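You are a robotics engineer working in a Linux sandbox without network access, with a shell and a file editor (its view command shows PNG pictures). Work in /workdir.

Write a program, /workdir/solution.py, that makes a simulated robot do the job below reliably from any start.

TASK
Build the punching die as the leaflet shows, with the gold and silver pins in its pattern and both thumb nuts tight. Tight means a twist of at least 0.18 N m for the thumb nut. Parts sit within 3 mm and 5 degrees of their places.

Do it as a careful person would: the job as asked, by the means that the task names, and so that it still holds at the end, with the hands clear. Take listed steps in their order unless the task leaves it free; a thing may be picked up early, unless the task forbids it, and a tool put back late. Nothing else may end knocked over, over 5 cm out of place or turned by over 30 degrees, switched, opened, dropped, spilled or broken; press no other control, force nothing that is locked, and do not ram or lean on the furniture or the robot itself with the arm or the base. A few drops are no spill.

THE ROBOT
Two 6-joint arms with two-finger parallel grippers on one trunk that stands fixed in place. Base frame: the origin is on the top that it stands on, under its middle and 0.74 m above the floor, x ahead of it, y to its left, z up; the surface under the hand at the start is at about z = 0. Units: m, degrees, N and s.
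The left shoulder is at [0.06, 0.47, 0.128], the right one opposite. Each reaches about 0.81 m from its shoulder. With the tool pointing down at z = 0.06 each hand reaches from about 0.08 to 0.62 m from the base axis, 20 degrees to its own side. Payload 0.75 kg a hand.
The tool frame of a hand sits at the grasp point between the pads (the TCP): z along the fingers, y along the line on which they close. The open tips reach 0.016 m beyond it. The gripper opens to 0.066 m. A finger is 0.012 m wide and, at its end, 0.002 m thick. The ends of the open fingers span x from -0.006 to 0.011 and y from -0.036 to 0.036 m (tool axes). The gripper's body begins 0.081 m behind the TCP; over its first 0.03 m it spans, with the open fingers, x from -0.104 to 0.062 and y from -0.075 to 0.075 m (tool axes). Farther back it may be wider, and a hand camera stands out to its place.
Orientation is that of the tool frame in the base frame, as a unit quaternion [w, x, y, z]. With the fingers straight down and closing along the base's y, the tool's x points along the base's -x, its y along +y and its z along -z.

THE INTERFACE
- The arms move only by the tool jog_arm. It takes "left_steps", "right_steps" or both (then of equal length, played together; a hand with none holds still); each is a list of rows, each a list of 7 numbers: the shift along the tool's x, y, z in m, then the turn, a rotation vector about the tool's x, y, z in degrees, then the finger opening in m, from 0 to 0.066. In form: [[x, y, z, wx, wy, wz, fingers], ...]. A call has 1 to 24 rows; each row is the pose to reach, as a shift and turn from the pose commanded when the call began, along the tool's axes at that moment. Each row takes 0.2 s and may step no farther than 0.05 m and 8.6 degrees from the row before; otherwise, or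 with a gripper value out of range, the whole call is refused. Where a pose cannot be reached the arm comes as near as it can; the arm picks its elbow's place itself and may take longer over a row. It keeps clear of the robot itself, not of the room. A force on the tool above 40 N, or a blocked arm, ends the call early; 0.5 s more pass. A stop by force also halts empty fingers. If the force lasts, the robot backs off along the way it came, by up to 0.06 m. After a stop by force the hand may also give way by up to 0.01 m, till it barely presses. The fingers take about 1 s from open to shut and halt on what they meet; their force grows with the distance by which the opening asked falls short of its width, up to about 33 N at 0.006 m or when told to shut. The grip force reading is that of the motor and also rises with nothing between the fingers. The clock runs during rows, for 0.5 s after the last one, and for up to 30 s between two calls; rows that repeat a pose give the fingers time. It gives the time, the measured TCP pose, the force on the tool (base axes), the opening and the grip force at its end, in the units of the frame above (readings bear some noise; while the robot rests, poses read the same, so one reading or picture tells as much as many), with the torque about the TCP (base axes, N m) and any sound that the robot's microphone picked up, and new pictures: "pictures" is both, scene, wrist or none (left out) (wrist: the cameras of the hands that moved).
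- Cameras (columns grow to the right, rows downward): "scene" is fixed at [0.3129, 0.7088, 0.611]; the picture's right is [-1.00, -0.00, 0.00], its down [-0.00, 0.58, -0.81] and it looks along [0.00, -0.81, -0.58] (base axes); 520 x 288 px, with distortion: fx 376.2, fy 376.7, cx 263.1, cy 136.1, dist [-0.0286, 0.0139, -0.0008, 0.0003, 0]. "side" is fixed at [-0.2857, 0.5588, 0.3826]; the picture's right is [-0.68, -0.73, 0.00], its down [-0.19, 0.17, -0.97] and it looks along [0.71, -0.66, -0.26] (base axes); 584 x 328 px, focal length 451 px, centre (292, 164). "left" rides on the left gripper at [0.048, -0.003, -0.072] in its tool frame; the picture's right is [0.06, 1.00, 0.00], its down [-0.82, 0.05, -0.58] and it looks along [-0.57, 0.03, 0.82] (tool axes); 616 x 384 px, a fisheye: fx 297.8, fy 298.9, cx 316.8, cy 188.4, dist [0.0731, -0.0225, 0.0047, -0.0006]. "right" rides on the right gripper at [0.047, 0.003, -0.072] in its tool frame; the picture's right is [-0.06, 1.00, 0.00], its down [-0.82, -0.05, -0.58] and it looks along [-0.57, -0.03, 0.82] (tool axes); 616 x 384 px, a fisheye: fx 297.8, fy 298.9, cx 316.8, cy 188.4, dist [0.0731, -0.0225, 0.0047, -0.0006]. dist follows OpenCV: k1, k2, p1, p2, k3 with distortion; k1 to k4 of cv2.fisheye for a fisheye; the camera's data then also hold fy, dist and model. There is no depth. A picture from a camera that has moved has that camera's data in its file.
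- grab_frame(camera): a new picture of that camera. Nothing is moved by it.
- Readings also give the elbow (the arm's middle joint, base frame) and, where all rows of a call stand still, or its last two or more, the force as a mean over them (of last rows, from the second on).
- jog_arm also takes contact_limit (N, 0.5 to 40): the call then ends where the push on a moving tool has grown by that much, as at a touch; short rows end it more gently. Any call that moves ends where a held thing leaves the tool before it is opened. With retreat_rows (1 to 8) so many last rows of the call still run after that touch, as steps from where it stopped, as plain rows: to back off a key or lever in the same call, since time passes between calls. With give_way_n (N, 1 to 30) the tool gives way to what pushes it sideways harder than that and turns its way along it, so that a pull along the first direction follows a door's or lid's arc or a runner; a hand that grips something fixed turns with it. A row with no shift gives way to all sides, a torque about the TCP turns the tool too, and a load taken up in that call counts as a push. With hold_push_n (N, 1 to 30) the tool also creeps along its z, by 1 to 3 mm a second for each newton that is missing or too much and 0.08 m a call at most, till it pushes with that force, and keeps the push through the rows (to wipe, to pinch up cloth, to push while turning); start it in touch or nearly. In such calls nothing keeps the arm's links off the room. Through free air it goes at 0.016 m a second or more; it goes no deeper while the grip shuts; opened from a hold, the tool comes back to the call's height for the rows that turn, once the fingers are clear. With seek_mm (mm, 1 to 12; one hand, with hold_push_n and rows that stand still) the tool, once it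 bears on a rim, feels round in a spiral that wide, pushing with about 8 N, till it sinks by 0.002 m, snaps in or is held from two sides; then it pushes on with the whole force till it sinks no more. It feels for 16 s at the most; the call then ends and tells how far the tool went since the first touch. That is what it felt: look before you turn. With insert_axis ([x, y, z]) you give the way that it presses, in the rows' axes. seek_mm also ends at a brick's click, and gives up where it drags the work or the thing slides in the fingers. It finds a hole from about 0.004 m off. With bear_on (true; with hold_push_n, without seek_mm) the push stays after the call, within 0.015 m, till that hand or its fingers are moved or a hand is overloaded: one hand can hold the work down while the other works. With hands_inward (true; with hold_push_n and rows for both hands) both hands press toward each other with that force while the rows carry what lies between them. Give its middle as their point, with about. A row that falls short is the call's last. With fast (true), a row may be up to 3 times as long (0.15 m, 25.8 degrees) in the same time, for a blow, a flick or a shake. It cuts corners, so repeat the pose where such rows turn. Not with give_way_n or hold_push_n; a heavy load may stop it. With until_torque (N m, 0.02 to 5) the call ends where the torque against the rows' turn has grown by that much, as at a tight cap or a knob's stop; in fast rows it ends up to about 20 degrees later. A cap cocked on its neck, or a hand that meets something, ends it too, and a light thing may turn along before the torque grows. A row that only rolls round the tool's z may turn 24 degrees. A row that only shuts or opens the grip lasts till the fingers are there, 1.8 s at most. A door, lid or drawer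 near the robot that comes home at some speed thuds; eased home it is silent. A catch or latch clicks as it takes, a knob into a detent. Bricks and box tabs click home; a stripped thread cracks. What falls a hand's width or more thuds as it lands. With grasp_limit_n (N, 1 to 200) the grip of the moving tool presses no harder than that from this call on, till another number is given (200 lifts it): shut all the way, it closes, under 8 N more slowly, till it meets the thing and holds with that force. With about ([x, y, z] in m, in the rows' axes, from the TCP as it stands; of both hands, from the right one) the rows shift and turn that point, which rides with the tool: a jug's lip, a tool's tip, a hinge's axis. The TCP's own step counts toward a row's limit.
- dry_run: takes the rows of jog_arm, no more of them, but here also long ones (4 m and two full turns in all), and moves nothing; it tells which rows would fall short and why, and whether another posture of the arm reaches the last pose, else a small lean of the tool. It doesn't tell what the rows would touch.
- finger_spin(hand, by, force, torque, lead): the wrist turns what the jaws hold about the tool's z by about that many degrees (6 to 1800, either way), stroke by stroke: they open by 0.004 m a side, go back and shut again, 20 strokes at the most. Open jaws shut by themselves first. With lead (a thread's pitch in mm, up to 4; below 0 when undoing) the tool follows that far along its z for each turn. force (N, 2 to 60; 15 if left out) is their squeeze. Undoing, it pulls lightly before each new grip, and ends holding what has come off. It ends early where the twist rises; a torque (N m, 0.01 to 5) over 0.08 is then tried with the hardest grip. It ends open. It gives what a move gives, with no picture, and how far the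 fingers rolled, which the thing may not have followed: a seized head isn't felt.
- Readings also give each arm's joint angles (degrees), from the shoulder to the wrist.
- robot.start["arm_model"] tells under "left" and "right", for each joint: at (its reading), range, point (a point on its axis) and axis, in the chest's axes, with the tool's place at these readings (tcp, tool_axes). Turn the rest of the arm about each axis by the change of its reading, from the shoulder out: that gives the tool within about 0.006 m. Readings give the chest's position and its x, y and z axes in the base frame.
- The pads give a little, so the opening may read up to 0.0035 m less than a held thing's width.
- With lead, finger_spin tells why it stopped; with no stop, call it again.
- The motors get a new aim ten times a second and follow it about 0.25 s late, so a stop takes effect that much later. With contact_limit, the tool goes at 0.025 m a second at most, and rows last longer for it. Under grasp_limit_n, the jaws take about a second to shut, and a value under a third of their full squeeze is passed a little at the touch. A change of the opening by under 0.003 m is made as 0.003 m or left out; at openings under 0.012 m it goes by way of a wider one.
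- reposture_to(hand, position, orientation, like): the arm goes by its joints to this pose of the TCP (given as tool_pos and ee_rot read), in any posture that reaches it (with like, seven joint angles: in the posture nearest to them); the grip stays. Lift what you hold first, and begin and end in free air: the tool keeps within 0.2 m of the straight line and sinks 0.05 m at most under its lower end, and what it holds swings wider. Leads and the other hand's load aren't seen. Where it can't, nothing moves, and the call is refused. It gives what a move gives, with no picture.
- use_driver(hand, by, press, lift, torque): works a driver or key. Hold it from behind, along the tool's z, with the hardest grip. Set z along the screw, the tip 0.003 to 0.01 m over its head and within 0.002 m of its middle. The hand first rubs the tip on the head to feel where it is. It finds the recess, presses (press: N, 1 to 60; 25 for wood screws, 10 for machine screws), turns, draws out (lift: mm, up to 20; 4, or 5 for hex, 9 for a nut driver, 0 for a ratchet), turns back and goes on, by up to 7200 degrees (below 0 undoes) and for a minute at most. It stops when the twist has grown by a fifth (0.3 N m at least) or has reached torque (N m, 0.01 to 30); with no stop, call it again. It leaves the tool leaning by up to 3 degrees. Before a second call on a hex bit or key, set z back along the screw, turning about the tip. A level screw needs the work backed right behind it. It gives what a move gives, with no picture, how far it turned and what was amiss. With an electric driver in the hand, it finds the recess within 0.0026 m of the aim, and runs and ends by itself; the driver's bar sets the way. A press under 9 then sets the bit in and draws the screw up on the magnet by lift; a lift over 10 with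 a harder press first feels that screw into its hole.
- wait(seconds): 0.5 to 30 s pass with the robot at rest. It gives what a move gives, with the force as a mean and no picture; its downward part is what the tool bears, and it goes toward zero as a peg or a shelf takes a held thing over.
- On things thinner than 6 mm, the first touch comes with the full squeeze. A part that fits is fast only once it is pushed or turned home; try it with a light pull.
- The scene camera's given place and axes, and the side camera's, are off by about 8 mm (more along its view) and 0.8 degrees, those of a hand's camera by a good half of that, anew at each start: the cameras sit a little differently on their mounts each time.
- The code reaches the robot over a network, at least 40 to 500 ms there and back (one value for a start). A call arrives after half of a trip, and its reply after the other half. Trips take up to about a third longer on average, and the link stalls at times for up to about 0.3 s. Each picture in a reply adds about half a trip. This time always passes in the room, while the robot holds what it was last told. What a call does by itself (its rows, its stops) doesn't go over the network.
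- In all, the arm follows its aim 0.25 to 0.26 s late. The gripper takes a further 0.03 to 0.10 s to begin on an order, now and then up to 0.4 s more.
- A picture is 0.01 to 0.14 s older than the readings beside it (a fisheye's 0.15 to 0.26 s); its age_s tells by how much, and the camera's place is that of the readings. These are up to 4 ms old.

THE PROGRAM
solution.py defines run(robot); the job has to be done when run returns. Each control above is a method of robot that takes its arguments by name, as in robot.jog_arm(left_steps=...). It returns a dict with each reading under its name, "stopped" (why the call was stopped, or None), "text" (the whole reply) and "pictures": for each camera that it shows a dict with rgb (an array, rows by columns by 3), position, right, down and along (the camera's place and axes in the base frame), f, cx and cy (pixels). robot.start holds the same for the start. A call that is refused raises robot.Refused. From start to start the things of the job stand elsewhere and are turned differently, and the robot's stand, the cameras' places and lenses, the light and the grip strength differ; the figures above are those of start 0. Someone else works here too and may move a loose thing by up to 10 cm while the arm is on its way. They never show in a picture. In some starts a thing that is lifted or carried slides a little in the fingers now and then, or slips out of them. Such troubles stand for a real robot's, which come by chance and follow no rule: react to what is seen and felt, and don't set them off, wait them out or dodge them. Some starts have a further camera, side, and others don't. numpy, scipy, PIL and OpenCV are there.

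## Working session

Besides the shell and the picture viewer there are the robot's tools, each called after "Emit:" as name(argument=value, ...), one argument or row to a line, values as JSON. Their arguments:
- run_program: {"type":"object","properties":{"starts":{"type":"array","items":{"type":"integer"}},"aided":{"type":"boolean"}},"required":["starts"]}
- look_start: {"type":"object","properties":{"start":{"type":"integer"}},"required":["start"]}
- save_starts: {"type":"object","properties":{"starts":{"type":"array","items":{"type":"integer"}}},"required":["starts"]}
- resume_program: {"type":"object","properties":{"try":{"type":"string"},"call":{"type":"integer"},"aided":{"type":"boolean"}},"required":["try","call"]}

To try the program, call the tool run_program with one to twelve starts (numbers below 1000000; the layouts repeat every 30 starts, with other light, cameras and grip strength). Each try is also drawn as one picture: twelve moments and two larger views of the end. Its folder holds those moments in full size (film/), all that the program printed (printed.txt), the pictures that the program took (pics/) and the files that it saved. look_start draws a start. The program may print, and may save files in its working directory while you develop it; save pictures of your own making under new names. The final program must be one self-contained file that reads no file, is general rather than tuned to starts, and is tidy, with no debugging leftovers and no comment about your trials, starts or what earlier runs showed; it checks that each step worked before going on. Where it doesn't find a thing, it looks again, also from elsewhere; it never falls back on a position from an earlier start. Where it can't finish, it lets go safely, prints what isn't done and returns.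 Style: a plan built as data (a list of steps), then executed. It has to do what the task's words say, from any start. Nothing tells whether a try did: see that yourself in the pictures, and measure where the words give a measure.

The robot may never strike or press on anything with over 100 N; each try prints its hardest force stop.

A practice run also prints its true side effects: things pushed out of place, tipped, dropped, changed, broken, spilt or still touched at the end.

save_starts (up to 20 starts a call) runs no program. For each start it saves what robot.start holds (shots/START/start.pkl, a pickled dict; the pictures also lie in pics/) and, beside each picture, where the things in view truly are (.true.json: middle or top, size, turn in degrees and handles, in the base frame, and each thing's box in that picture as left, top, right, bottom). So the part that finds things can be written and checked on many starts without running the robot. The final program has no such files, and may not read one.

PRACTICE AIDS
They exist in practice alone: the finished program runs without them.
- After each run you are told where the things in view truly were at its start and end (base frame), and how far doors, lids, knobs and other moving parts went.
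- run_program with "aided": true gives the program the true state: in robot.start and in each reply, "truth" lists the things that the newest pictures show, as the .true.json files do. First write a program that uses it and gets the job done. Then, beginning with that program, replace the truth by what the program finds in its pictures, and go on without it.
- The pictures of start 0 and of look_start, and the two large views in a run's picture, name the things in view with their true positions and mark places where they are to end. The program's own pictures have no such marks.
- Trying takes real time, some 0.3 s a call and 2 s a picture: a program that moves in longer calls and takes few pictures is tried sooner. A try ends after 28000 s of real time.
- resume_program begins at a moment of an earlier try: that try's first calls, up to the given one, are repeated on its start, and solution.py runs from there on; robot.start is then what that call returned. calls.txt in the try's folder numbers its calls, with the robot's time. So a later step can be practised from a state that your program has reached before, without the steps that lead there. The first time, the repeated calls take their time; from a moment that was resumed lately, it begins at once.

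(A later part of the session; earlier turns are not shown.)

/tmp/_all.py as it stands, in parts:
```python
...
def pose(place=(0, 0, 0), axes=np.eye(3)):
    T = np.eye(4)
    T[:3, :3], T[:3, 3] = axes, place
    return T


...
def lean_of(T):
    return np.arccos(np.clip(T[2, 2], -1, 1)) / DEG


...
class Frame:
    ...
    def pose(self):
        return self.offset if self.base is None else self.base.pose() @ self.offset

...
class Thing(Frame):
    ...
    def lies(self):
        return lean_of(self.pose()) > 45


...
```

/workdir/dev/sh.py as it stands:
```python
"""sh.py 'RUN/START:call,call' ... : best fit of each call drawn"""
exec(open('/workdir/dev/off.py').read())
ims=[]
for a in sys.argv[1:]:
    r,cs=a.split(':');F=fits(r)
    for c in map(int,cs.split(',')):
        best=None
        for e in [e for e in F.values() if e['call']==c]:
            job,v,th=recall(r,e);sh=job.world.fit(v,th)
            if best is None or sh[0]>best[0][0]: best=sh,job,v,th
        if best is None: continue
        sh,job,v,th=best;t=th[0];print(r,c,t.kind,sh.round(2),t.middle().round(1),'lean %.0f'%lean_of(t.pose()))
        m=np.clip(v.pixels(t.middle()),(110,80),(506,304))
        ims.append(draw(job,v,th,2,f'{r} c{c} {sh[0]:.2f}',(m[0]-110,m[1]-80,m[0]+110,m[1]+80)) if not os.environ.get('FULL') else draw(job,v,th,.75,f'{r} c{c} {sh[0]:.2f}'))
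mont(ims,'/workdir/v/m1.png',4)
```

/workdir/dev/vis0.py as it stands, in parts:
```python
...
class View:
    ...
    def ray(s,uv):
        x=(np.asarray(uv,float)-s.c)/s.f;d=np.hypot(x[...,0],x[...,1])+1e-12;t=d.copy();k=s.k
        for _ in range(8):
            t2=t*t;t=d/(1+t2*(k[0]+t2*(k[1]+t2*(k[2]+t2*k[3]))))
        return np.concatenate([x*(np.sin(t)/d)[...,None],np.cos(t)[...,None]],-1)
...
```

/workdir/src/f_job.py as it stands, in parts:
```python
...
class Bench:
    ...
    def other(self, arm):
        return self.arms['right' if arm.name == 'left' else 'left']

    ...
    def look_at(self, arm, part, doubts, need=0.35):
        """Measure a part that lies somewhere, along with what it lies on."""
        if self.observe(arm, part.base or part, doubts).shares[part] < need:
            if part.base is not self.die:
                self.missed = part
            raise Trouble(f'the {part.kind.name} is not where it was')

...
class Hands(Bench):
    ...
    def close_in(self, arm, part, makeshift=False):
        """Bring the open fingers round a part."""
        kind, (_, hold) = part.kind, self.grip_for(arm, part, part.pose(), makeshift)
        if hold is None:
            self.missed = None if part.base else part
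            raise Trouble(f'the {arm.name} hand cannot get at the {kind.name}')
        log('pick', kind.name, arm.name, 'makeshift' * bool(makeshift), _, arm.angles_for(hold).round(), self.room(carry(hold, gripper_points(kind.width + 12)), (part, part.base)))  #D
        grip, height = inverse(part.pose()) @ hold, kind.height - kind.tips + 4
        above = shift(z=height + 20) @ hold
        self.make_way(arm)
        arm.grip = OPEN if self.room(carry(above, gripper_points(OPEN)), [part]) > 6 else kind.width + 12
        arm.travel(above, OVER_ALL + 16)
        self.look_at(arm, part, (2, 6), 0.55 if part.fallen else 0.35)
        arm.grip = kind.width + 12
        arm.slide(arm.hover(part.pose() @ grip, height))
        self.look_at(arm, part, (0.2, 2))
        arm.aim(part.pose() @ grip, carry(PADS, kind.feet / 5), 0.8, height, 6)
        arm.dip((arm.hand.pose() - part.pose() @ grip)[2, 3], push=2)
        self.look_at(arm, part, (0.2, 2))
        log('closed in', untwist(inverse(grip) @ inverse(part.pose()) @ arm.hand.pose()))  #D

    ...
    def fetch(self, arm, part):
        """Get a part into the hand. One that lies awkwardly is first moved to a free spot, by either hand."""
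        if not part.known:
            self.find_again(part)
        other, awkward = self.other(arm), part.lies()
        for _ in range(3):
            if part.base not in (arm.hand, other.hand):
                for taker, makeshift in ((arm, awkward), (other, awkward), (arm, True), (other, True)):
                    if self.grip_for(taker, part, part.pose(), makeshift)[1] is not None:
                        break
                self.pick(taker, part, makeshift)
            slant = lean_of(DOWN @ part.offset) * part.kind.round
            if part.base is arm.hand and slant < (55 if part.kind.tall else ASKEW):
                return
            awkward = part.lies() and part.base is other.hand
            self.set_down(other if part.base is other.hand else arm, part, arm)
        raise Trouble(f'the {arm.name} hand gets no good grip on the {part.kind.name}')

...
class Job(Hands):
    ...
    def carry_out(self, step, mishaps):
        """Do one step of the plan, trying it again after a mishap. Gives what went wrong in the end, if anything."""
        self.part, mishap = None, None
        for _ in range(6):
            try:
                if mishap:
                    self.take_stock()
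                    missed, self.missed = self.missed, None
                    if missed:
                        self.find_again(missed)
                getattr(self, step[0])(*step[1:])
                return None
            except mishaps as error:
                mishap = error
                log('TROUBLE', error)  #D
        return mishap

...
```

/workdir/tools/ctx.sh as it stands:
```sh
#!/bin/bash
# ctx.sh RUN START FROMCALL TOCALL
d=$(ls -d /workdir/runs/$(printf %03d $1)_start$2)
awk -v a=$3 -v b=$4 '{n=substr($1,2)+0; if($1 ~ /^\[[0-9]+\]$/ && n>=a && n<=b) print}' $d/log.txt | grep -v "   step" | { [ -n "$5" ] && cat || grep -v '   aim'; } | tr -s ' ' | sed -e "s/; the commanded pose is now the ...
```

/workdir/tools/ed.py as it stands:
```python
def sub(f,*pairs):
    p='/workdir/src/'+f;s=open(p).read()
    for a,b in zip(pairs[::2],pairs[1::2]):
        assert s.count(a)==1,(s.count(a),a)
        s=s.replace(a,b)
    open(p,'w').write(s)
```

```bash
cd /workdir && tools/ctx.sh 43 226 107 130 1 | head -70; python3 dev/sh.py '43/226:107,109,112,115'
```

```text
[107] fit#103 spacer:0.71 prior 0.5 n 46
[107] fit#104 spacer:0.49 prior 0.8 n 37
[107] fit#105 spacer:0.60 prior 3.5 n 61
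[107] fit#106 spacer:0.61 prior 2.1 n 37
[107] fit#107 spacer:0.73 prior 2.7 n 39
[107] fit#108 spacer:0.90 prior 2.4 n 35
[107] fit#109 spacer:0.63 prior 2.0 n 38
[107] fit#110 spacer:0.36 prior 3.0 n 37
[107] fit#111 spacer:0.42 prior 2.3 n 36
[107] fit#112 spacer:0.43 prior 1.9 n 115
[107] fit#113 spacer:0.79 prior 3.9 n 110
[107] fit#114 spacer:0.44 prior 1.5 n 114
[107] fit#115 spacer:0.49 prior 0.9 n 106
[107] fit#116 spacer:0.46 prior 1.1 n 102
[107] fit#117 spacer:0.48 prior 1.2 n 102
[107] fit#118 spacer:0.45 prior 1.5 n 115
[107] fit#119 spacer:0.53 prior 4.2 n 109
[107] fit#120 spacer:0.87 prior 3.9 n 111
[107] fit#121 spacer:0.00 prior 3.9 n 111
[107] fit#122 spacer:0.00 prior 3.9 n 111
[107] fit#123 spacer:0.00 prior 3.9 n 111
[107] fit#124 spacer:0.00 prior 3.9 n 111
[107] fit#125 spacer:0.00 prior 3.9 n 111
[107] fit#126 spacer:0.00 prior 3.9 n 111
[107] fit#127 spacer:0.00 prior 3.9 n 111
[107] fit#128 spacer:0.00 prior 3.9 n 111
[107] fit#129 spacer:0.00 prior 3.9 n 111
[107] fit#130 spacer:0.41 prior 1.0 n 59
[107] fit#131 spacer:0.53 prior 1.9 n 80
[107] fit#132 spacer:0.46 prior 1.1 n 72
[107] fit#133 spacer:0.37 prior 1.4 n 56
[107] fit#134 spacer:0.60 prior 1.8 n 71
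[107] fit#135 spacer:0.55 prior 1.6 n 48
[107] fit#136 spacer:0.66 prior 1.9 n 38
[107] fit#137 spacer:0.19 prior 0.7 n 33
[107] fit#138 spacer:0.37 prior 0.5 n 38
[107] found again spacer [300.44 201.11 20.27 11.11 37.57 -43.27]
[107] pick spacer left 50.85 [-45. 37. 81. -7. 98. 0.] 1.74
[109] fit#139 spacer:0.86 prior 0.7 n 116
[111] fit#140 spacer:0.81 prior 1.0 n 114
[111] aim [-1.09 0.15 0. 0.2 -0.15 0.11] 7.32
[112] aim [-0.26 -0.5 0. -0.35 -0.39 -0.3 ] 8.8
[113] dip 8.94 told 6.94 left 7.79
[114] dip 8.94 told 10.94 left 7.7
[115] fit#141 spacer:0.80 prior 0.4 n 114
[115] closed in [ 1.69 -0.13 -8.52 0.06 -0.96 -0.19]
[116] grip 0.0
[116] TROUBLE the fingers missed the spacer
[121] pick spacer left 54.52 [-45. 38. 81. -7. 98. 0.] 0.74
[123] fit#142 spacer:0.88 prior 0.3 n 115
[125] fit#143 spacer:0.87 prior 0.2 n 114
[125] aim [ 0.34 0.08 0. -0.52 -0.29 0.14] 8.3
[126] dip 8.42 told 6.42 left 7.81
[127] dip 8.42 told 10.42 left 7.47
[128] fit#144 spacer:0.79 prior 0.7 n 114
[128] closed in [ 1.32 -0.74 -8.6 -0.37 -0.84 0.05]
[129] grip 0.0
[129] TROUBLE the fingers missed the spacer
43/226 107 spacer [0.9] [364.2 192.6  12.4] lean 17
43/226 109 spacer [0.86] [302.6 198.6  19.9] lean 38
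43/226 115 spacer [0.8] [302.3 198.8  19.2] lean 38
```

View /workdir/v/m1.png

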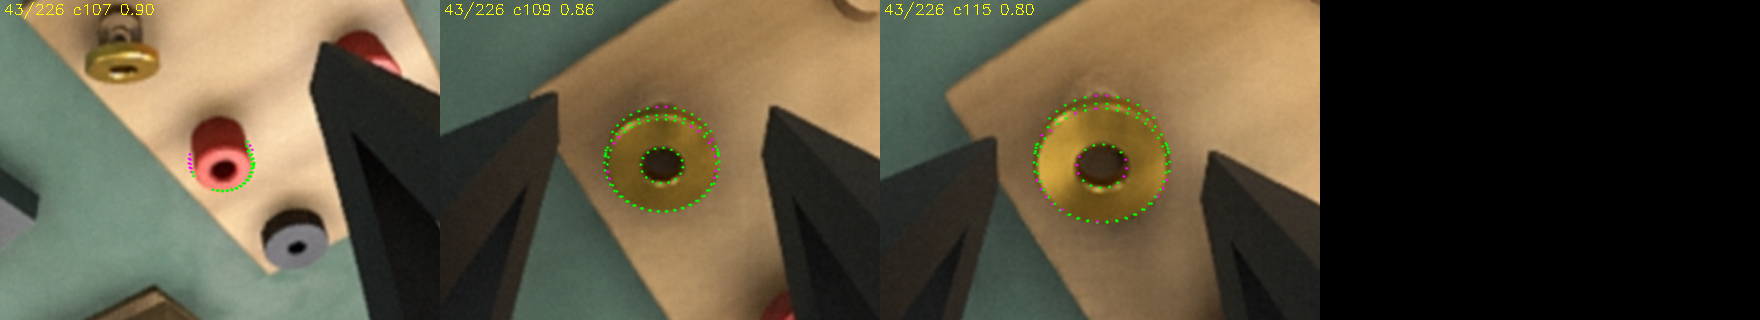

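```bash
cd /workdir && cat exp/after.py; python3 - <<'E'
import sys;sys.path.insert(0,'tools')
from ed import sub
sub('f_job.py',
"self.look_at(arm, part, (2, 6), 0.55 if part.fallen else 0.35)","self.look_at(arm, part, (2, 6), 0.55 if part.fallen and part.base else 0.35)",
"other, awkward = self.other(arm), part.lies()","other, awkward = self.other(arm), lean_of(part.pose()) > 30",
"        for _ in range(6):\n            try:","        for _ in range(8):\n            try:")
E
grep -n 'STEP' runs/043_start226/log.txt | tail -2; sed -n 112,120p runs/043_start226/log.txt | cut -c1-150
```

```text
def experiment(job, robot):
    for arm in job.arms.values():
        arm.read(robot.start); arm.told = arm.joints.angles.copy(); arm.grip = arm.opening; arm.get_in_step(); arm.last_look = None
    part = job.part
    job.world.put(part, None, shift(*part.home[1][:2, 3] * 0 + NEAR, 0), ON_TABLE); part.known = False; part.fallen = True
    number = 10 + len(job.riders(job.die)); mount = job.mount
    def first(*a):
        job.part = job.part or part; mount(*a)
    job.mount = first
    log('STEP', number, *PLAN[number])
    print(job.carry_out(PLAN[number], (Trouble, robot.Refused)), robot.count)
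59:[52] STEP 10 mount spacer left die 121.9 92 18 t 134.0 real 101.32 13:25:34
97:[79] STEP 11 mount spacer right die -121.9 92 18 t 181.6 real 137.4 13:26:10
[91] TROUBLE practice drop of the spacer
[97] pick spacer left  0.9 [-48.  11. 116.  -3.  52. -11.] 25.14
[99]  fit#66 tray:0.98 spacer:0.40 buffer:0.90 buffer:0.92 thumb :0.94 prior 1.5 n 440
[99] TROUBLE the spacer is not where it was
[105]  fit#67 spacer:0.56 prior 0.8 n 115
[105]  fit#68 spacer:0.74 prior 2.3 n 109
[105]  fit#69 spacer:0.59 prior 1.8 n 112
[105]  fit#70 spacer:0.62 prior 0.6 n 102
[105]  fit#71 spacer:0.61 prior 0.4 n 102
```

```bash
cd /workdir && ./build.py exp 43/226 66 exp/after.py && echo "NEAR = (297, 204)" >> solution.py; grep -n "NEAR\|^RESUME" solution.py | cut -c1-80
```

```text
resume 043_start226 call 99
267:    def sample(self, pixels, image=None, smooth=cv2.INTER_LINEAR):
1629:RESUME = (-1, 99, b'eJzsvHdcVMuyL05OggQRxEQOCkjOw+ohg+QsSM45B0FARIIERRAQCYq
1659:    job.world.put(part, None, shift(*part.home[1][:2, 3] * 0 + NEAR, 0), ON
1666:NEAR = (297, 204)
```

Emit:
resume_program(
  try="043_start226",
  call=99,
)

```text
start 226: the program ran to its end; ended at 326 s after 55 calls; force stops 0; side effects: none; picture: runs/044_start226/film.png
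truly, at the start (base frame, m): guide bar middle [0.314, -0.264, 0.019], turned 17.0 degrees; pin carrier middle [0.345, -0.367, 0.016], turned 17.0 degrees; pressure bar middle [0.329, -0.317, 0.016], turned 17.0 degrees; long punch pin middle [0.43, 0.053, 0.032], turned -95.0 degrees; short punch pin middle [0.433, 0.089, 0.03], turned -95.0 degrees; long punch pin middle [0.427, 0.018, 0.032], turned -95.0 degrees; short punch pin middle [0.424, -0.018, 0.03], turned -95.0 degrees; short punch pin middle [0.414, -0.126, 0.03], turned -95.0 degrees; long punch pin middle [0.42, -0.054, 0.032], turned -95.0 degrees; short punch pin middle [0.41, -0.162, 0.03], turned -95.0 degrees; long punch pin middle [0.417, -0.09, 0.032], turned -95.0 degrees; brass spacer middle [0.306, 0.262, 0.021], turned -97.0 degrees; urethane buffer middle [0.366, 0.254, 0.02], turned -97.0 degrees; brass spacer middle [0.298, 0.202, 0.021], turned -97.0 degrees; urethane buffer middle [0.358, 0.194, 0.02], turned -97.0 degrees; thumb nut middle [0.425, 0.246, 0.017], turned 83.0 degrees
truly, at the end (base frame, m): guide bar middle [0.314, -0.264, 0.019], turned 17.0 degrees; pin carrier middle [0.345, -0.367, 0.016], turned 17.0 degrees; pressure bar middle [0.329, -0.317, 0.016], turned 17.0 degrees; long punch pin middle [0.43, 0.053, 0.032], turned -95.0 degrees; short punch pin middle [0.433, 0.089, 0.03], turned -95.0 degrees; long punch pin middle [0.427, 0.018, 0.032], turned -95.0 degrees; short punch pin middle [0.424, -0.018, 0.03], turned -95.0 degrees; short punch pin middle [0.414, -0.126, 0.03], turned -95.0 degrees; long punch pin middle [0.42, -0.054, 0.032], turned -95.0 degrees; short punch pin middle [0.41, -0.162, 0.03], turned -95.0 degrees; long punch pin middle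 [0.417, -0.09, 0.032], turned -95.0 degrees; brass spacer middle [0.297, 0.097, 0.021], turned -120.0 degrees; urethane buffer middle [0.365, 0.254, 0.02], turned -97.0 degrees; brass spacer middle [0.297, -0.147, 0.021], turned 168.0 degrees; urethane buffer middle [0.358, 0.195, 0.02], turned -97.0 degrees; thumb nut middle [0.425, 0.246, 0.017], turned 83.0 degrees
None 154
```

```bash
cd /workdir && ./build.py upto 13 && tail -3 solution.py | cut -c1-100
```

```text
        log(traceback.format_exc()); print('failed at', number, *step[:3], repr(e))
    finally:
        pickle.dump(MOVES, open('moves.pkl', 'wb'))
```

Emit:
run_program(
  starts=[205],
)

```text
start 205: the program ran to its end; ended at 381 s after 174 calls; force stops 0; side effects: none; picture: runs/045_start205/film.png
truly, at the start (base frame, m): guide bar middle [0.403, -0.223, 0.019], turned 1.0 degrees; pin carrier middle [0.404, -0.331, 0.016], turned 1.0 degrees; pressure bar middle [0.403, -0.278, 0.016], turned 1.0 degrees; long punch pin middle [0.454, 0.075, 0.032], turned -109.0 degrees; short punch pin middle [0.466, 0.109, 0.03], turned -109.0 degrees; long punch pin middle [0.442, 0.041, 0.032], turned -109.0 degrees; short punch pin middle [0.43, 0.007, 0.03], turned -109.0 degrees; short punch pin middle [0.394, -0.094, 0.03], turned -109.0 degrees; long punch pin middle [0.418, -0.026, 0.032], turned -109.0 degrees; short punch pin middle [0.382, -0.128, 0.03], turned -109.0 degrees; long punch pin middle [0.406, -0.06, 0.032], turned -109.0 degrees; brass spacer middle [0.254, 0.267, 0.021], turned -80.0 degrees; urethane buffer middle [0.313, 0.278, 0.02], turned -80.0 degrees; brass spacer middle [0.265, 0.208, 0.021], turned -80.0 degrees; urethane buffer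 middle [0.324, 0.219, 0.02], turned -80.0 degrees; thumb nut middle [0.372, 0.288, 0.017], turned 100.0 degrees
truly, at the end (base frame, m): guide bar middle [0.297, -0.025, 0.03], turned 90.0 degrees; pin carrier middle [0.404, -0.331, 0.016], turned 1.0 degrees; pressure bar middle [0.403, -0.278, 0.016], turned 1.0 degrees; long punch pin middle [0.454, 0.075, 0.032], turned -109.0 degrees; short punch pin middle [0.466, 0.109, 0.03], turned -109.0 degrees; long punch pin middle [0.442, 0.041, 0.032], turned -109.0 degrees; short punch pin middle [0.43, 0.007, 0.03], turned -109.0 degrees; short punch pin middle [0.394, -0.094, 0.03], turned -109.0 degrees; long punch pin middle [0.418, -0.026, 0.032], turned -109.0 degrees; short punch pin middle [0.382, -0.128, 0.03], turned -109.0 degrees; long punch pin middle [0.406, -0.06, 0.032], turned -109.0 degrees; brass spacer middle [0.297, 0.097, 0.021], turned -93.0 degrees; urethane buffer middle [0.313, 0.278, 0.02], turned -80.0 degrees; brass spacer middle [0.297, -0.147, 0.021], turned -136.0 degrees; urethane buffer middle [0.324, 0.219, 0.02], turned -80.0 degrees; thumb nut middle [0.372, 0.288, 0.017], turned 100.0 degrees
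all steps done 174 380.8
```

```bash
cd /workdir && grep -n 'DROP\|TROUBLE\|found again\|pick \|grip \|closed in\|down' runs/045_start205/log.txt | cut -c1-200 | tail -40; ./build.py stress upto 24
```

```text
69:[54] pick spacer left  0.15 [-49.  -1. 132.   2.  47.   1.] 21.28
76:[61] closed in [-0.62 -0.12 -0.8  -0.06 -0.13  0.09]
77:[62] grip 23.1
100:[78] pick spacer left  0.21 [-54.   7. 121.   3.  51.  -5.] 21.16
107:[85] closed in [ 0.37  0.07  0.14 -0.05  0.35  0.14]
108:[86] grip 23.2
115:[92] down [208.95   1.54  -1.71   0.42  -0.08 -15.07] [210.   0.   0.  -0.  -0. -15.]
116:[94] pick spacer right  4.97 [73. 36. 78. -2. 68. -2.] 9.21
122:[103] closed in [ 0.44 -0.05 -0.5  -0.06  0.07  0.21]
123:[104] grip 23.0
163:[130] pick guide bar right  1.13 [36. 24. 97. -2. 62. 34.] 14.97
171:[138] closed in [ 0.57 -1.21  1.62  0.06  0.24  0.12]
172:[139] grip 29.5
```

Emit:
run_program(
  starts=[220,224,232,233,234,235,236,237],
)

```text
start 220: the program ran to its end; ended at 1247 s after 721 calls; force stops 0; side effects: none; picture: runs/046_start220/film.png
truly, at the start (base frame, m): guide bar middle [0.268, -0.259, 0.019], turned -6.0 degrees; pin carrier middle [0.257, -0.366, 0.016], turned -6.0 degrees; pressure bar middle [0.263, -0.314, 0.016], turned -6.0 degrees; long punch pin middle [0.453, 0.07, 0.032], turned -105.0 degrees; short punch pin middle [0.462, 0.105, 0.03], turned -105.0 degrees; long punch pin middle [0.444, 0.035, 0.032], turned -105.0 degrees; short punch pin middle [0.435, 0.0, 0.03], turned -105.0 degrees; short punch pin middle [0.407, -0.104, 0.03], turned -105.0 degrees; long punch pin middle [0.425, -0.035, 0.032], turned -105.0 degrees; short punch pin middle [0.398, -0.139, 0.03], turned -105.0 degrees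; long punch pin middle [0.416, -0.069, 0.032], turned -105.0 degrees; brass spacer middle [0.281, 0.241, 0.021], turned -90.0 degrees; urethane buffer middle [0.341, 0.241, 0.02], turned -90.0 degrees; brass spacer middle [0.281, 0.181, 0.021], turned -90.0 degrees; urethane buffer middle [0.341, 0.181, 0.02], turned -90.0 degrees; thumb nut middle [0.401, 0.241, 0.017], turned 90.0 degrees
truly, at the end (base frame, m): guide bar middle [0.297, -0.025, 0.03], turned 90.0 degrees; pin carrier middle [0.297, -0.025, 0.061], turned 90.0 degrees; pressure bar middle [0.263, -0.314, 0.016], turned -6.0 degrees; long punch pin middle [0.297, 0.063, 0.05], turned -119.0 degrees; short punch pin middle [0.297, 0.038, 0.052], turned -135.0 degrees; long punch pin middle [0.297, 0.013, 0.05], turned -74.0 degrees; short punch pin middle [0.297, -0.013, 0.052], turned -51.0 degrees; short punch pin middle [0.297, -0.038, 0.052], turned -90.0 degrees; long punch pin middle [0.297, -0.063, 0.05], turned -90.0 degrees; short punch pin middle [0.297, -0.088, 0.052], turned -45.0 degrees; long punch pin middle [0.297, -0.114, 0.05], turned -90.0 degrees; urethane buffer middle [0.297, 0.097, 0.047], turned -105.0 degrees; urethane buffer middle [0.297, -0.148, 0.047], turned -125.0 degrees; thumb nut middle [0.401, 0.241, 0.017], turned 90.0 degrees; thumb nut middle [0.401, 0.181, 0.017], turned 90.0 degrees; die plate middle [0.297, -0.025, 0.047], turned -90.0 degrees
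all steps done 721 1246.6

start 224: the program ran to its end; ended at 268 s after 116 calls; force stops 0; side effects: die spacer0 is still touched; picture: runs/046_start224/film.png
truly, at the start (base frame, m): guide bar middle [0.365, -0.26, 0.019], turned -4.0 degrees; pin carrier middle [0.357, -0.368, 0.016], turned -4.0 degrees; pressure bar middle [0.361, -0.315, 0.016], turned -4.0 degrees; long punch pin middle [0.402, 0.08, 0.032], turned -76.0 degrees; short punch pin middle [0.393, 0.115, 0.03], turned -76.0 degrees; long punch pin middle [0.411, 0.045, 0.032], turned -76.0 degrees; short punch pin middle [0.42, 0.01, 0.03], turned -76.0 degrees; short punch pin middle [0.447, -0.094, 0.03], turned -76.0 degrees; long punch pin middle [0.429, -0.024, 0.032], turned -76.0 degrees; short punch pin middle [0.456, -0.129, 0.03], turned -76.0 degrees; long punch pin middle [0.438, -0.059, 0.032], turned -76.0 degrees; brass spacer middle [0.283, 0.246, 0.021], turned -67.0 degrees; urethane buffer middle [0.338, 0.269, 0.02], turned -67.0 degrees; brass spacer middle [0.306, 0.19, 0.021], turned -67.0 degrees; urethane buffer middle [0.362, 0.214, 0.02], turned -67.0 degrees; thumb nut middle [0.393, 0.292, 0.017], turned 113.0 degrees
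truly, at the end (base frame, m): guide bar middle [0.365, -0.26, 0.019], turned -4.0 degrees; pin carrier middle [0.357, -0.368, 0.016], turned -4.0 degrees; pressure bar middle [0.361, -0.315, 0.016], turned -4.0 degrees; long punch pin middle [0.402, 0.08, 0.032], turned -76.0 degrees; short punch pin middle [0.393, 0.115, 0.03], turned -76.0 degrees; long punch pin middle [0.411, 0.045, 0.032], turned -76.0 degrees; short punch pin middle [0.42, 0.01, 0.03], turned -76.0 degrees; short punch pin middle [0.447, -0.094, 0.03], turned -76.0 degrees; long punch pin middle [0.429, -0.024, 0.032], turned -76.0 degrees; short punch pin middle [0.456, -0.129, 0.03], turned -76.0 degrees; long punch pin middle [0.438, -0.059, 0.032], turned -76.0 degrees; brass spacer middle [0.295, 0.243, 0.154], turned -72.0 degrees; urethane buffer middle [0.338, 0.269, 0.02], turned -67.0 degrees; brass spacer middle [0.306, 0.191, 0.021], turned -67.0 degrees; urethane buffer middle [0.361, 0.214, 0.02], turned -67.0 degrees; thumb nut middle [0.393, 0.293, 0.017], turned 113.0 degrees
GAVE UP at 10 mount spacer left 112
The hands could not be cleared: there is no room to put the spacer down.

start 232: the program ran to its end; ended at 1434 s after 800 calls; force stops 0; side effects: none; picture: runs/046_start232/film.png
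truly, at the start (base frame, m): guide bar middle [0.371, -0.255, 0.019], turned -19.0 degrees; pin carrier middle [0.335, -0.357, 0.016], turned -19.0 degrees; pressure bar middle [0.353, -0.307, 0.016], turned -19.0 degrees; long punch pin middle [0.427, 0.068, 0.032], turned -91.0 degrees; short punch pin middle [0.428, 0.104, 0.03], turned -91.0 degrees; long punch pin middle [0.426, 0.032, 0.032], turned -91.0 degrees; short punch pin middle [0.425, -0.004, 0.03], turned -91.0 degrees; short punch pin middle [0.423, -0.112, 0.03], turned -91.0 degrees; long punch pin middle [0.424, -0.04, 0.032], turned -91.0 degrees; short punch pin middle [0.422, -0.147, 0.03], turned -91.0 degrees; long punch pin middle [0.424, -0.076, 0.032], turned -91.0 degrees; brass spacer middle [0.269, 0.286, 0.021], turned -87.0 degrees; urethane buffer middle [0.329, 0.289, 0.02], turned -87.0 degrees; brass spacer middle [0.272, 0.226, 0.021], turned -87.0 degrees; urethane buffer middle [0.332, 0.229, 0.02], turned -87.0 degrees; thumb nut middle [0.389, 0.292, 0.017], turned 93.0 degrees
truly, at the end (base frame, m): guide bar middle [0.297, -0.025, 0.03], turned 90.0 degrees; pin carrier middle [0.297, -0.025, 0.061], turned 90.0 degrees; pressure bar middle [0.353, -0.307, 0.016], turned -19.0 degrees; long punch pin middle [0.297, 0.063, 0.05], turned -105.0 degrees; short punch pin middle [0.297, 0.038, 0.052], turned -120.0 degrees; long punch pin middle [0.297, 0.013, 0.05], turned -105.0 degrees; short punch pin middle [0.297, -0.013, 0.052], turned -130.0 degrees; short punch pin middle [0.297, -0.038, 0.052], turned 107.0 degrees; long punch pin middle [0.297, -0.063, 0.05], turned -76.0 degrees; short punch pin middle [0.297, -0.089, 0.052], turned -74.0 degrees; long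 punch pin middle [0.297, -0.114, 0.05], turned -141.0 degrees; brass spacer middle [0.297, 0.098, 0.021], turned -104.0 degrees; urethane buffer middle [0.298, 0.097, 0.047], turned -103.0 degrees; brass spacer middle [0.297, -0.147, 0.021], turned -141.0 degrees; urethane buffer middle [0.298, -0.147, 0.047], turned -119.0 degrees; thumb nut middle [0.388, 0.292, 0.017], turned 93.0 degrees
all steps done 800 1433.4

start 233: the program ran to its end; ended at 1631 s after 1124 calls; force stops 0; side effects: die carrier is still touched; picture: runs/046_start233/film.png
truly, at the start (base frame, m): guide bar middle [0.312, -0.253, 0.019], turned 4.0 degrees; pin carrier middle [0.319, -0.361, 0.016], turned 4.0 degrees; pressure bar middle [0.315, -0.308, 0.016], turned 4.0 degrees; long punch pin middle [0.381, 0.051, 0.032], turned -91.0 degrees; short punch pin middle [0.382, 0.087, 0.03], turned -91.0 degrees; long punch pin middle [0.381, 0.015, 0.032], turned -91.0 degrees; short punch pin middle [0.38, -0.021, 0.03], turned -91.0 degrees; short punch pin middle [0.378, -0.129, 0.03], turned -91.0 degrees; long punch pin middle [0.38, -0.057, 0.032], turned -91.0 degrees; short punch pin middle [0.378, -0.165, 0.03], turned -91.0 degrees; long punch pin middle [0.379, -0.093, 0.032], turned -91.0 degrees; brass spacer middle [0.282, 0.257, 0.021], turned -104.0 degrees; urethane buffer middle [0.34, 0.242, 0.02], turned -104.0 degrees; brass spacer middle [0.268, 0.198, 0.021], turned -104.0 degrees; urethane buffer middle [0.326, 0.184, 0.02], turned -104.0 degrees; thumb nut middle [0.399, 0.228, 0.017], turned 76.0 degrees
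truly, at the end (base frame, m): guide bar middle [0.297, -0.027, 0.03], turned 90.0 degrees; pin carrier middle [0.298, -0.048, 0.162], turned -90.0 degrees; pressure bar middle [0.315, -0.308, 0.016], turned 4.0 degrees; long punch pin middle [0.381, 0.051, 0.032], turned -91.0 degrees; short punch pin middle [0.382, 0.087, 0.03], turned -91.0 degrees; long punch pin middle [0.381, 0.015, 0.032], turned -91.0 degrees; short punch pin middle [0.38, -0.021, 0.03], turned -91.0 degrees; short punch pin middle [0.378, -0.129, 0.03], turned -91.0 degrees; long punch pin middle [0.38, -0.057, 0.032], turned -91.0 degrees; short punch pin middle [0.378, -0.165, 0.03], turned -91.0 degrees; long punch pin middle [0.379, -0.093, 0.032], turned -91.0 degrees; brass spacer middle [0.298, 0.096, 0.021], turned -120.0 degrees; urethane buffer middle [0.297, 0.096, 0.047], turned -121.0 degrees; brass spacer middle [0.297, -0.149, 0.021], turned 10.0 degrees; urethane buffer middle [0.297, -0.149, 0.047], turned -152.0 degrees; thumb nut middle [0.397, 0.229, 0.017], turned 76.0 degrees
GAVE UP at 15 mount pin carrier right 1120
The hands could not be cleared: there is no room to put the pin carrier down.

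start 234: the program ran to its end; ended at 1521 s after 827 calls; force stops 0; side effects: none; picture: runs/046_start234/film.png
truly, at the start (base frame, m): guide bar middle [0.38, -0.223, 0.019], turned 4.0 degrees; pin carrier middle [0.388, -0.331, 0.016], turned 4.0 degrees; pressure bar middle [0.384, -0.278, 0.016], turned 4.0 degrees; long punch pin middle [0.411, 0.08, 0.032], turned -93.0 degrees; short punch pin middle [0.413, 0.116, 0.03], turned -93.0 degrees; long punch pin middle [0.409, 0.044, 0.032], turned -93.0 degrees; short punch pin middle [0.408, 0.008, 0.03], turned -93.0 degrees; short punch pin middle [0.402, -0.1, 0.03], turned -93.0 degrees; long punch pin middle [0.406, -0.028, 0.032], turned -93.0 degrees; short punch pin middle [0.401, -0.136, 0.03], turned -93.0 degrees; long punch pin middle [0.404, -0.064, 0.032], turned -93.0 degrees; brass spacer middle [0.154, 0.236, 0.021], turned -81.0 degrees; urethane buffer middle [0.213, 0.246, 0.02], turned -81.0 degrees; brass spacer middle [0.163, 0.177, 0.021], turned -81.0 degrees; urethane buffer middle [0.222, 0.186, 0.02], turned -81.0 degrees; thumb nut middle [0.272, 0.255, 0.017], turned 99.0 degrees
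truly, at the end (base frame, m): guide bar middle [0.297, -0.025, 0.03], turned 90.0 degrees; pin carrier middle [0.297, -0.025, 0.061], turned 90.0 degrees; pressure bar middle [0.384, -0.278, 0.016], turned 4.0 degrees; long punch pin middle [0.297, 0.064, 0.05], turned -36.0 degrees; short punch pin middle [0.297, 0.039, 0.052], turned -105.0 degrees; long punch pin middle [0.298, 0.013, 0.05], turned -105.0 degrees; short punch pin middle [0.298, -0.012, 0.052], turned -120.0 degrees; short punch pin middle [0.297, -0.037, 0.052], turned -70.0 degrees; long punch pin middle [0.297, -0.063, 0.05], turned -66.0 degrees; short punch pin middle [0.297, -0.088, 0.052], turned -75.0 degrees; long punch pin middle [0.297, -0.113, 0.05], turned -89.0 degrees; brass spacer middle [0.297, 0.097, 0.021], turned -75.0 degrees; urethane buffer middle [0.297, 0.098, 0.047], turned -92.0 degrees; brass spacer middle [0.297, -0.147, 0.021], turned -100.0 degrees; urethane buffer middle [0.297, -0.146, 0.047], turned -178.0 degrees; thumb nut middle [0.274, 0.255, 0.017], turned 99.0 degrees
all steps done 827 1520.5

start 235: the program ran to its end; ended at 1549 s after 773 calls; force stops 0; side effects: none; picture: runs/046_start235/film.png
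truly, at the start (base frame, m): guide bar middle [0.402, -0.223, 0.019], turned 1.0 degrees; pin carrier middle [0.404, -0.331, 0.016], turned 1.0 degrees; pressure bar middle [0.403, -0.278, 0.016], turned 1.0 degrees; long punch pin middle [0.454, 0.075, 0.032], turned -109.0 degrees; short punch pin middle [0.466, 0.109, 0.03], turned -109.0 degrees; long punch pin middle [0.442, 0.041, 0.032], turned -109.0 degrees; short punch pin middle [0.43, 0.007, 0.03], turned -109.0 degrees; short punch pin middle [0.394, -0.095, 0.03], turned -109.0 degrees; long punch pin middle [0.418, -0.027, 0.032], turned -109.0 degrees; short punch pin middle [0.382, -0.128, 0.03], turned -109.0 degrees; long punch pin middle [0.406, -0.061, 0.032], turned -109.0 degrees; brass spacer middle [0.254, 0.267, 0.021], turned -80.0 degrees; urethane buffer middle [0.313, 0.278, 0.02], turned -80.0 degrees; brass spacer middle [0.265, 0.208, 0.021], turned -80.0 degrees; urethane buffer middle [0.324, 0.219, 0.02], turned -80.0 degrees; thumb nut middle [0.372, 0.288, 0.017], turned 100.0 degrees
truly, at the end (base frame, m): guide bar middle [0.298, -0.025, 0.03], turned 90.0 degrees; pin carrier middle [0.297, -0.026, 0.061], turned 90.0 degrees; pressure bar middle [0.403, -0.278, 0.016], turned 1.0 degrees; long punch pin middle [0.298, 0.063, 0.05], turned 55.0 degrees; short punch pin middle [0.298, 0.038, 0.052], turned 168.0 degrees; long punch pin middle [0.298, 0.012, 0.05], turned -119.0 degrees; short punch pin middle [0.297, -0.013, 0.052], turned 25.0 degrees; short punch pin middle [0.298, -0.038, 0.052], turned -52.0 degrees; long punch pin middle [0.297, -0.064, 0.05], turned -105.0 degrees; short punch pin middle [0.298, -0.089, 0.052], turned -90.0 degrees; long punch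 pin middle [0.298, -0.115, 0.05], turned -105.0 degrees; brass spacer middle [0.297, 0.097, 0.021], turned -94.0 degrees; urethane buffer middle [0.297, 0.097, 0.047], turned -104.0 degrees; brass spacer middle [0.297, -0.147, 0.021], turned -135.0 degrees; urethane buffer middle [0.297, -0.147, 0.047], turned -127.0 degrees; thumb nut middle [0.372, 0.289, 0.017], turned 100.0 degrees
all steps done 773 1548.2

start 236: the program ran to its end; ended at 1222 s after 688 calls; force stops 0; side effects: none; picture: runs/046_start236/film.png
truly, at the start (base frame, m): guide bar middle [0.422, -0.275, 0.019], turned -26.0 degrees; pin carrier middle [0.375, -0.372, 0.016], turned -26.0 degrees; pressure bar middle [0.398, -0.324, 0.016], turned -26.0 degrees; long punch pin middle [0.479, 0.064, 0.032], turned -116.0 degrees; short punch pin middle [0.494, 0.096, 0.03], turned -116.0 degrees; long punch pin middle [0.463, 0.032, 0.032], turned -116.0 degrees; short punch pin middle [0.447, -0.001, 0.03], turned -116.0 degrees; short punch pin middle [0.4, -0.098, 0.03], turned -116.0 degrees; long punch pin middle [0.432, -0.033, 0.032], turned -116.0 degrees; short punch pin middle [0.385, -0.13, 0.03], turned -116.0 degrees; long punch pin middle [0.416, -0.066, 0.032], turned -116.0 degrees; brass spacer middle [0.171, 0.289, 0.021], turned -107.0 degrees; urethane buffer middle [0.229, 0.271, 0.02], turned -107.0 degrees; brass spacer middle [0.153, 0.231, 0.021], turned -107.0 degrees; urethane buffer middle [0.211, 0.213, 0.02], turned -107.0 degrees; thumb nut middle [0.286, 0.252, 0.017], turned 73.0 degrees
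truly, at the end (base frame, m): guide bar middle [0.297, -0.025, 0.03], turned 90.0 degrees; pin carrier middle [0.297, -0.025, 0.061], turned 90.0 degrees; pressure bar middle [0.398, -0.324, 0.016], turned -26.0 degrees; long punch pin middle [0.297, 0.063, 0.05], turned -135.0 degrees; short punch pin middle [0.298, 0.038, 0.052], turned -156.0 degrees; long punch pin middle [0.298, 0.012, 0.05], turned -135.0 degrees; short punch pin middle [0.298, -0.013, 0.052], turned -135.0 degrees; short punch pin middle [0.297, -0.039, 0.052], turned -147.0 degrees; long punch pin middle [0.297, -0.064, 0.05], turned 20.0 degrees; short punch pin middle [0.297, -0.089, 0.052], turned -105.0 degrees; long punch pin middle [0.297, -0.115, 0.05], turned -105.0 degrees; brass spacer middle [0.297, 0.097, 0.021], turned 178.0 degrees; urethane buffer middle [0.297, 0.097, 0.047], turned -124.0 degrees; brass spacer middle [0.297, -0.147, 0.021], turned -133.0 degrees; urethane buffer middle [0.297, -0.147, 0.047], turned 17.0 degrees; thumb nut middle [0.286, 0.252, 0.017], turned 72.0 degrees
all steps done 688 1221.8

start 237: the program ran to its end; ended at 1651 s after 698 calls; force stops 0; side effects: none; picture: runs/046_start237/film.png
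truly, at the start (base frame, m): guide bar middle [0.308, -0.24, 0.019], turned 17.0 degrees; pin carrier middle [0.338, -0.344, 0.016], turned 17.0 degrees; pressure bar middle [0.323, -0.293, 0.016], turned 17.0 degrees; long punch pin middle [0.422, 0.066, 0.032], turned -88.0 degrees; short punch pin middle [0.421, 0.102, 0.03], turned -88.0 degrees; long punch pin middle [0.424, 0.03, 0.032], turned -88.0 degrees; short punch pin middle [0.425, -0.006, 0.03], turned -88.0 degrees; short punch pin middle [0.429, -0.114, 0.03], turned -88.0 degrees; long punch pin middle [0.426, -0.042, 0.032], turned -88.0 degrees; short punch pin middle [0.431, -0.15, 0.03], turned -88.0 degrees; long punch pin middle [0.428, -0.078, 0.032], turned -88.0 degrees; brass spacer middle [0.351, 0.234, 0.021], turned -64.0 degrees; urethane buffer middle [0.405, 0.26, 0.02], turned -64.0 degrees; brass spacer middle [0.377, 0.18, 0.021], turned -64.0 degrees; urethane buffer middle [0.431, 0.206, 0.02], turned -64.0 degrees; thumb nut middle [0.459, 0.286, 0.017], turned 116.0 degrees
truly, at the end (base frame, m): guide bar middle [0.297, -0.025, 0.03], turned 90.0 degrees; pin carrier middle [0.298, -0.025, 0.061], turned 90.0 degrees; pressure bar middle [0.323, -0.293, 0.016], turned 17.0 degrees; long punch pin middle [0.298, 0.063, 0.05], turned -170.0 degrees; short punch pin middle [0.419, 0.103, 0.03], turned -87.0 degrees; long punch pin middle [0.185, 0.018, 0.026], turned -86.0 degrees; short punch pin middle [0.424, -0.005, 0.03], turned -87.0 degrees; short punch pin middle [0.429, -0.113, 0.03], turned -87.0 degrees; long punch pin middle [0.426, -0.041, 0.032], turned -87.0 degrees; short punch pin middle [0.43, -0.149, 0.03], turned -87.0 degrees; long punch pin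 middle [0.427, -0.077, 0.032], turned -87.0 degrees; brass spacer middle [0.297, 0.097, 0.021], turned -93.0 degrees; urethane buffer middle [0.297, 0.097, 0.047], turned -98.0 degrees; brass spacer middle [0.297, -0.147, 0.021], turned -105.0 degrees; urethane buffer middle [0.297, -0.147, 0.047], turned -120.0 degrees; thumb nut middle [0.459, 0.286, 0.017], turned 116.0 degrees
GAVE UP at 17 mount gold pin left 692
```

```bash
cd /workdir && for s in 224 237; do echo "=== $s"; grep  'DROP\|TROUBLE\|found again\|pick \|grip \|closed in\|down\|STEP\|held' runs/046_start$s/log.txt | cut -c1-170 | tail -32; done; echo === 233; grep 'DROP\|TROUBLE\|found again\|pick \|STEP' runs/046_start233/log.txt | cut -c1-170 | tail -32
```

```text
=== 224
[0] STEP 0 wake left t 0.0 real 0.0 14:09:04
[9] STEP 1 wake right t 16.2 real 14.64 14:09:19
[18] STEP 2 learn_arm right t 41.2 real 36.23 14:09:40
[26] STEP 3 find right guide bar 1 t 61.4 real 54.85 14:09:59
[29] STEP 4 find right pin carrier 1 t 70.4 real 62.25 14:10:06
[31] STEP 5 find right pressure bar 1 t 73.7 real 67.85 14:10:12
[33] STEP 6 find right rack 2 t 77.0 real 71.4 14:10:15
[35] STEP 7 learn_arm left t 84.1 real 79.1 14:10:23
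[44] STEP 8 find left tray 1 t 111.2 real 104.53 14:10:49
[46] STEP 9 sort_pins t 116.2 real 109.54 14:10:54
[52] STEP 10 mount spacer left die 121.9 92 18 t 137.8 real 126.07 14:11:10
[52] pick spacer left  0.33 [-46.   5. 123.   3.  52.   6.] 21.26
[60] closed in [-0.08  0.85 -0.    0.45 -0.2  -0.16]
[61] grip 23.8
[63]   held [0.02 0.02 4.53] [-0.57 -0.01  0.02] w 23.8
[64] DROP spacer rise 105.54 [287.63 241.86 115.47]
[64] TROUBLE practice drop of the spacer
[70] pick spacer left  0.37 [-46.   5. 123.   3.  52.   6.] 21.19
[72] TROUBLE the spacer is not where it was
[80] found again spacer [288.12 240.66  19.41  32.95  34.01  -4.53]
[80] pick spacer left makeshift 17.76 [-43.  -2. 134.  -5.  31.  11.] 9.24
[89] closed in [-0.62  1.16 -0.01  0.23 -0.51  0.67]
[90] grip 23.8
[92]   held [ 8.62 -0.13  3.69] [-0.31 -0.04  0.  ] w 23.8
[92] TROUBLE there is no room to put the spacer down
[96] TROUBLE there is no room to put the spacer down
[100] TROUBLE there is no room to put the spacer down
[104] TROUBLE there is no room to put the spacer down
[108] TROUBLE there is no room to put the spacer down
[112] TROUBLE there is no room to put the spacer down
=== 237
[407] found again gold pin [ 246.19   46.86    1.48  110.21   16.43 -126.09]
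[407] pick gold pin left makeshift 11.35 [-70.  29.  89.  -6.  61. 100.] 14.46
[416] closed in [-0.18 -0.02  0.02 -0.12 -0.43 -0.64]
[417] grip 11.5
[422]   held [47.38  0.12 -0.42] [ 0.38 -0.38 -0.02] w 11.5
[424] down [186.06 173.14   2.52 -11.6   84.28  12.84] [185.46 173.43   2.28 -11.12  84.48  12.14]
[426] pick gold pin left  24.66 [-41.  24. 110. -31.  72. 143.] 19.98
[435] closed in [ 0.49  0.98 -0.78 -0.09  0.43  0.37]
[436] grip 11.5
[441]   held [-33.82  -1.01  33.91] [ 0.31 -1.26 -0.03] w 11.5
[447]   held [-33.85  -0.98  33.7 ] [-0.01  0.02 -0.2 ] w 11.5
[455] STEP 17 mount gold pin left pin carrier 38.1 8 -33 t 901.8 real 943.18 14:25:18
[455] pick gold pin left  5.39 [-51.  40.  61.   1.  66.   9.] 19.17
[466] closed in [ 0.27 -0.46  0.66  0.34  0.08  0.53]
[467] grip 11.5
[469] DROP gold pin down 75.09 [226.38  13.2   90.84]
[469] TROUBLE practice drop of the gold pin
[489] found again gold pin [ 302.45 -192.22   -0.      0.      0.     -2.69]
[489] pick gold pin right  0.61 [ 50.  11. 109.  -2.  57. -18.] 9.18
[493] TROUBLE the gold pin is not where it was
[520] found again gold pin [ 295.81 -208.74    0.      0.     -0.    -17.  ]
[520] pick gold pin right  0.17 [ 49.   8. 113.  -2.  56.  -5.] 20.43
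[524] TROUBLE the gold pin is not where it was
[551] found again gold pin [ 403.74 -165.03    6.02  -69.06   62.89   75.6 ]
[551] TROUBLE the right hand cannot get at the gold pin
[596] found again gold pin [ 300.67 -198.67   -0.      0.     -0.      4.43]
[596] pick gold pin right  0.13 [ 49.  10. 111.  -2.  57.   4.] 8.1
[600] TROUBLE the gold pin is not where it was
[641] TROUBLE the gold pin is nowhere to be seen
[645] pick gold pin right  0.13 [ 49.  10. 111.  -2.  57.   4.] 8.1
[649] TROUBLE the gold pin is not where it was
[692] TROUBLE the gold pin is nowhere to be seen
=== 233
[77] STEP 11 mount spacer right die -121.9 92 18 t 160.0 real 158.04 14:11:47
[77] pick spacer left  0.14 [-54.   9. 118.   2.  52.   3.] 24.65
[92] DROP spacer down 77.87 [210.76  -1.76  70.05]
[92] TROUBLE practice drop of the spacer
[104] found again spacer [204.42  -8.84  -0.    -0.     0.    -0.03]
[104] pick spacer right  6.62 [75. 34. 82. -4. 63. -2.] 14.51
[129] STEP 12 mount guide bar right die 0 92 23 t 251.5 real 262.51 14:13:32
[129] pick guide bar right  1.27 [ 43.   9. 121.  -4.  50.  38.] 14.73
[183] STEP 13 mount buffer left die 121.9 92 37 t 331.2 real 359.21 14:15:08
[183] pick buffer left  0.25 [-40.  12. 114.   2.  54.   2.] 22.77
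[194] DROP buffer lift 36.84 [336.84 242.72  37.13]
[194] TROUBLE practice drop of the buffer
[200] pick buffer left  0.13 [-40.  12. 114.   2.  53.   2.] 22.75
[225] STEP 14 mount buffer right die -121.9 92 37 t 393.2 real 419.15 14:16:08
[225] pick buffer left  0.47 [-48.  16. 107.   2.  56.  -6.] 21.94
[234] DROP buffer lift 36.96 [322.46 184.76  36.11]
[234] TROUBLE practice drop of the buffer
[240] pick buffer left  0.61 [-48.  16. 107.   2.  56.  -6.] 22.34
[260] pick buffer right  6.14 [74. 35. 77. -4. 66. -2.] 15.47
[289] STEP 15 mount pin carrier right die 0 92 57 t 495.0 real 522.16 14:17:51
[289] pick pin carrier right  0.68 [ 25.   1. 132.  -4.  46.  20.] 13.98
[301] DROP pin carrier rise 69.69 [ 316.03 -358.01   84.32]
[301] TROUBLE practice drop of the pin carrier
[309] found again pin carrier [ 291.61 -362.21   17.87    2.97   -3.78    2.51]
[309] pick pin carrier right  13.16 [ 25.  -6. 140.  -2.  41.  20.] 16.33
[395] TROUBLE a place is beyond the reach of the right arm
[530] TROUBLE the pin carrier does not go in
[669] TROUBLE the pin carrier does not go in
[783] TROUBLE the pin carrier does not go in
[901] TROUBLE the pin carrier does not go in
[1012] TROUBLE the pin carrier does not go in
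[1120] TROUBLE the pin carrier does not go in
```

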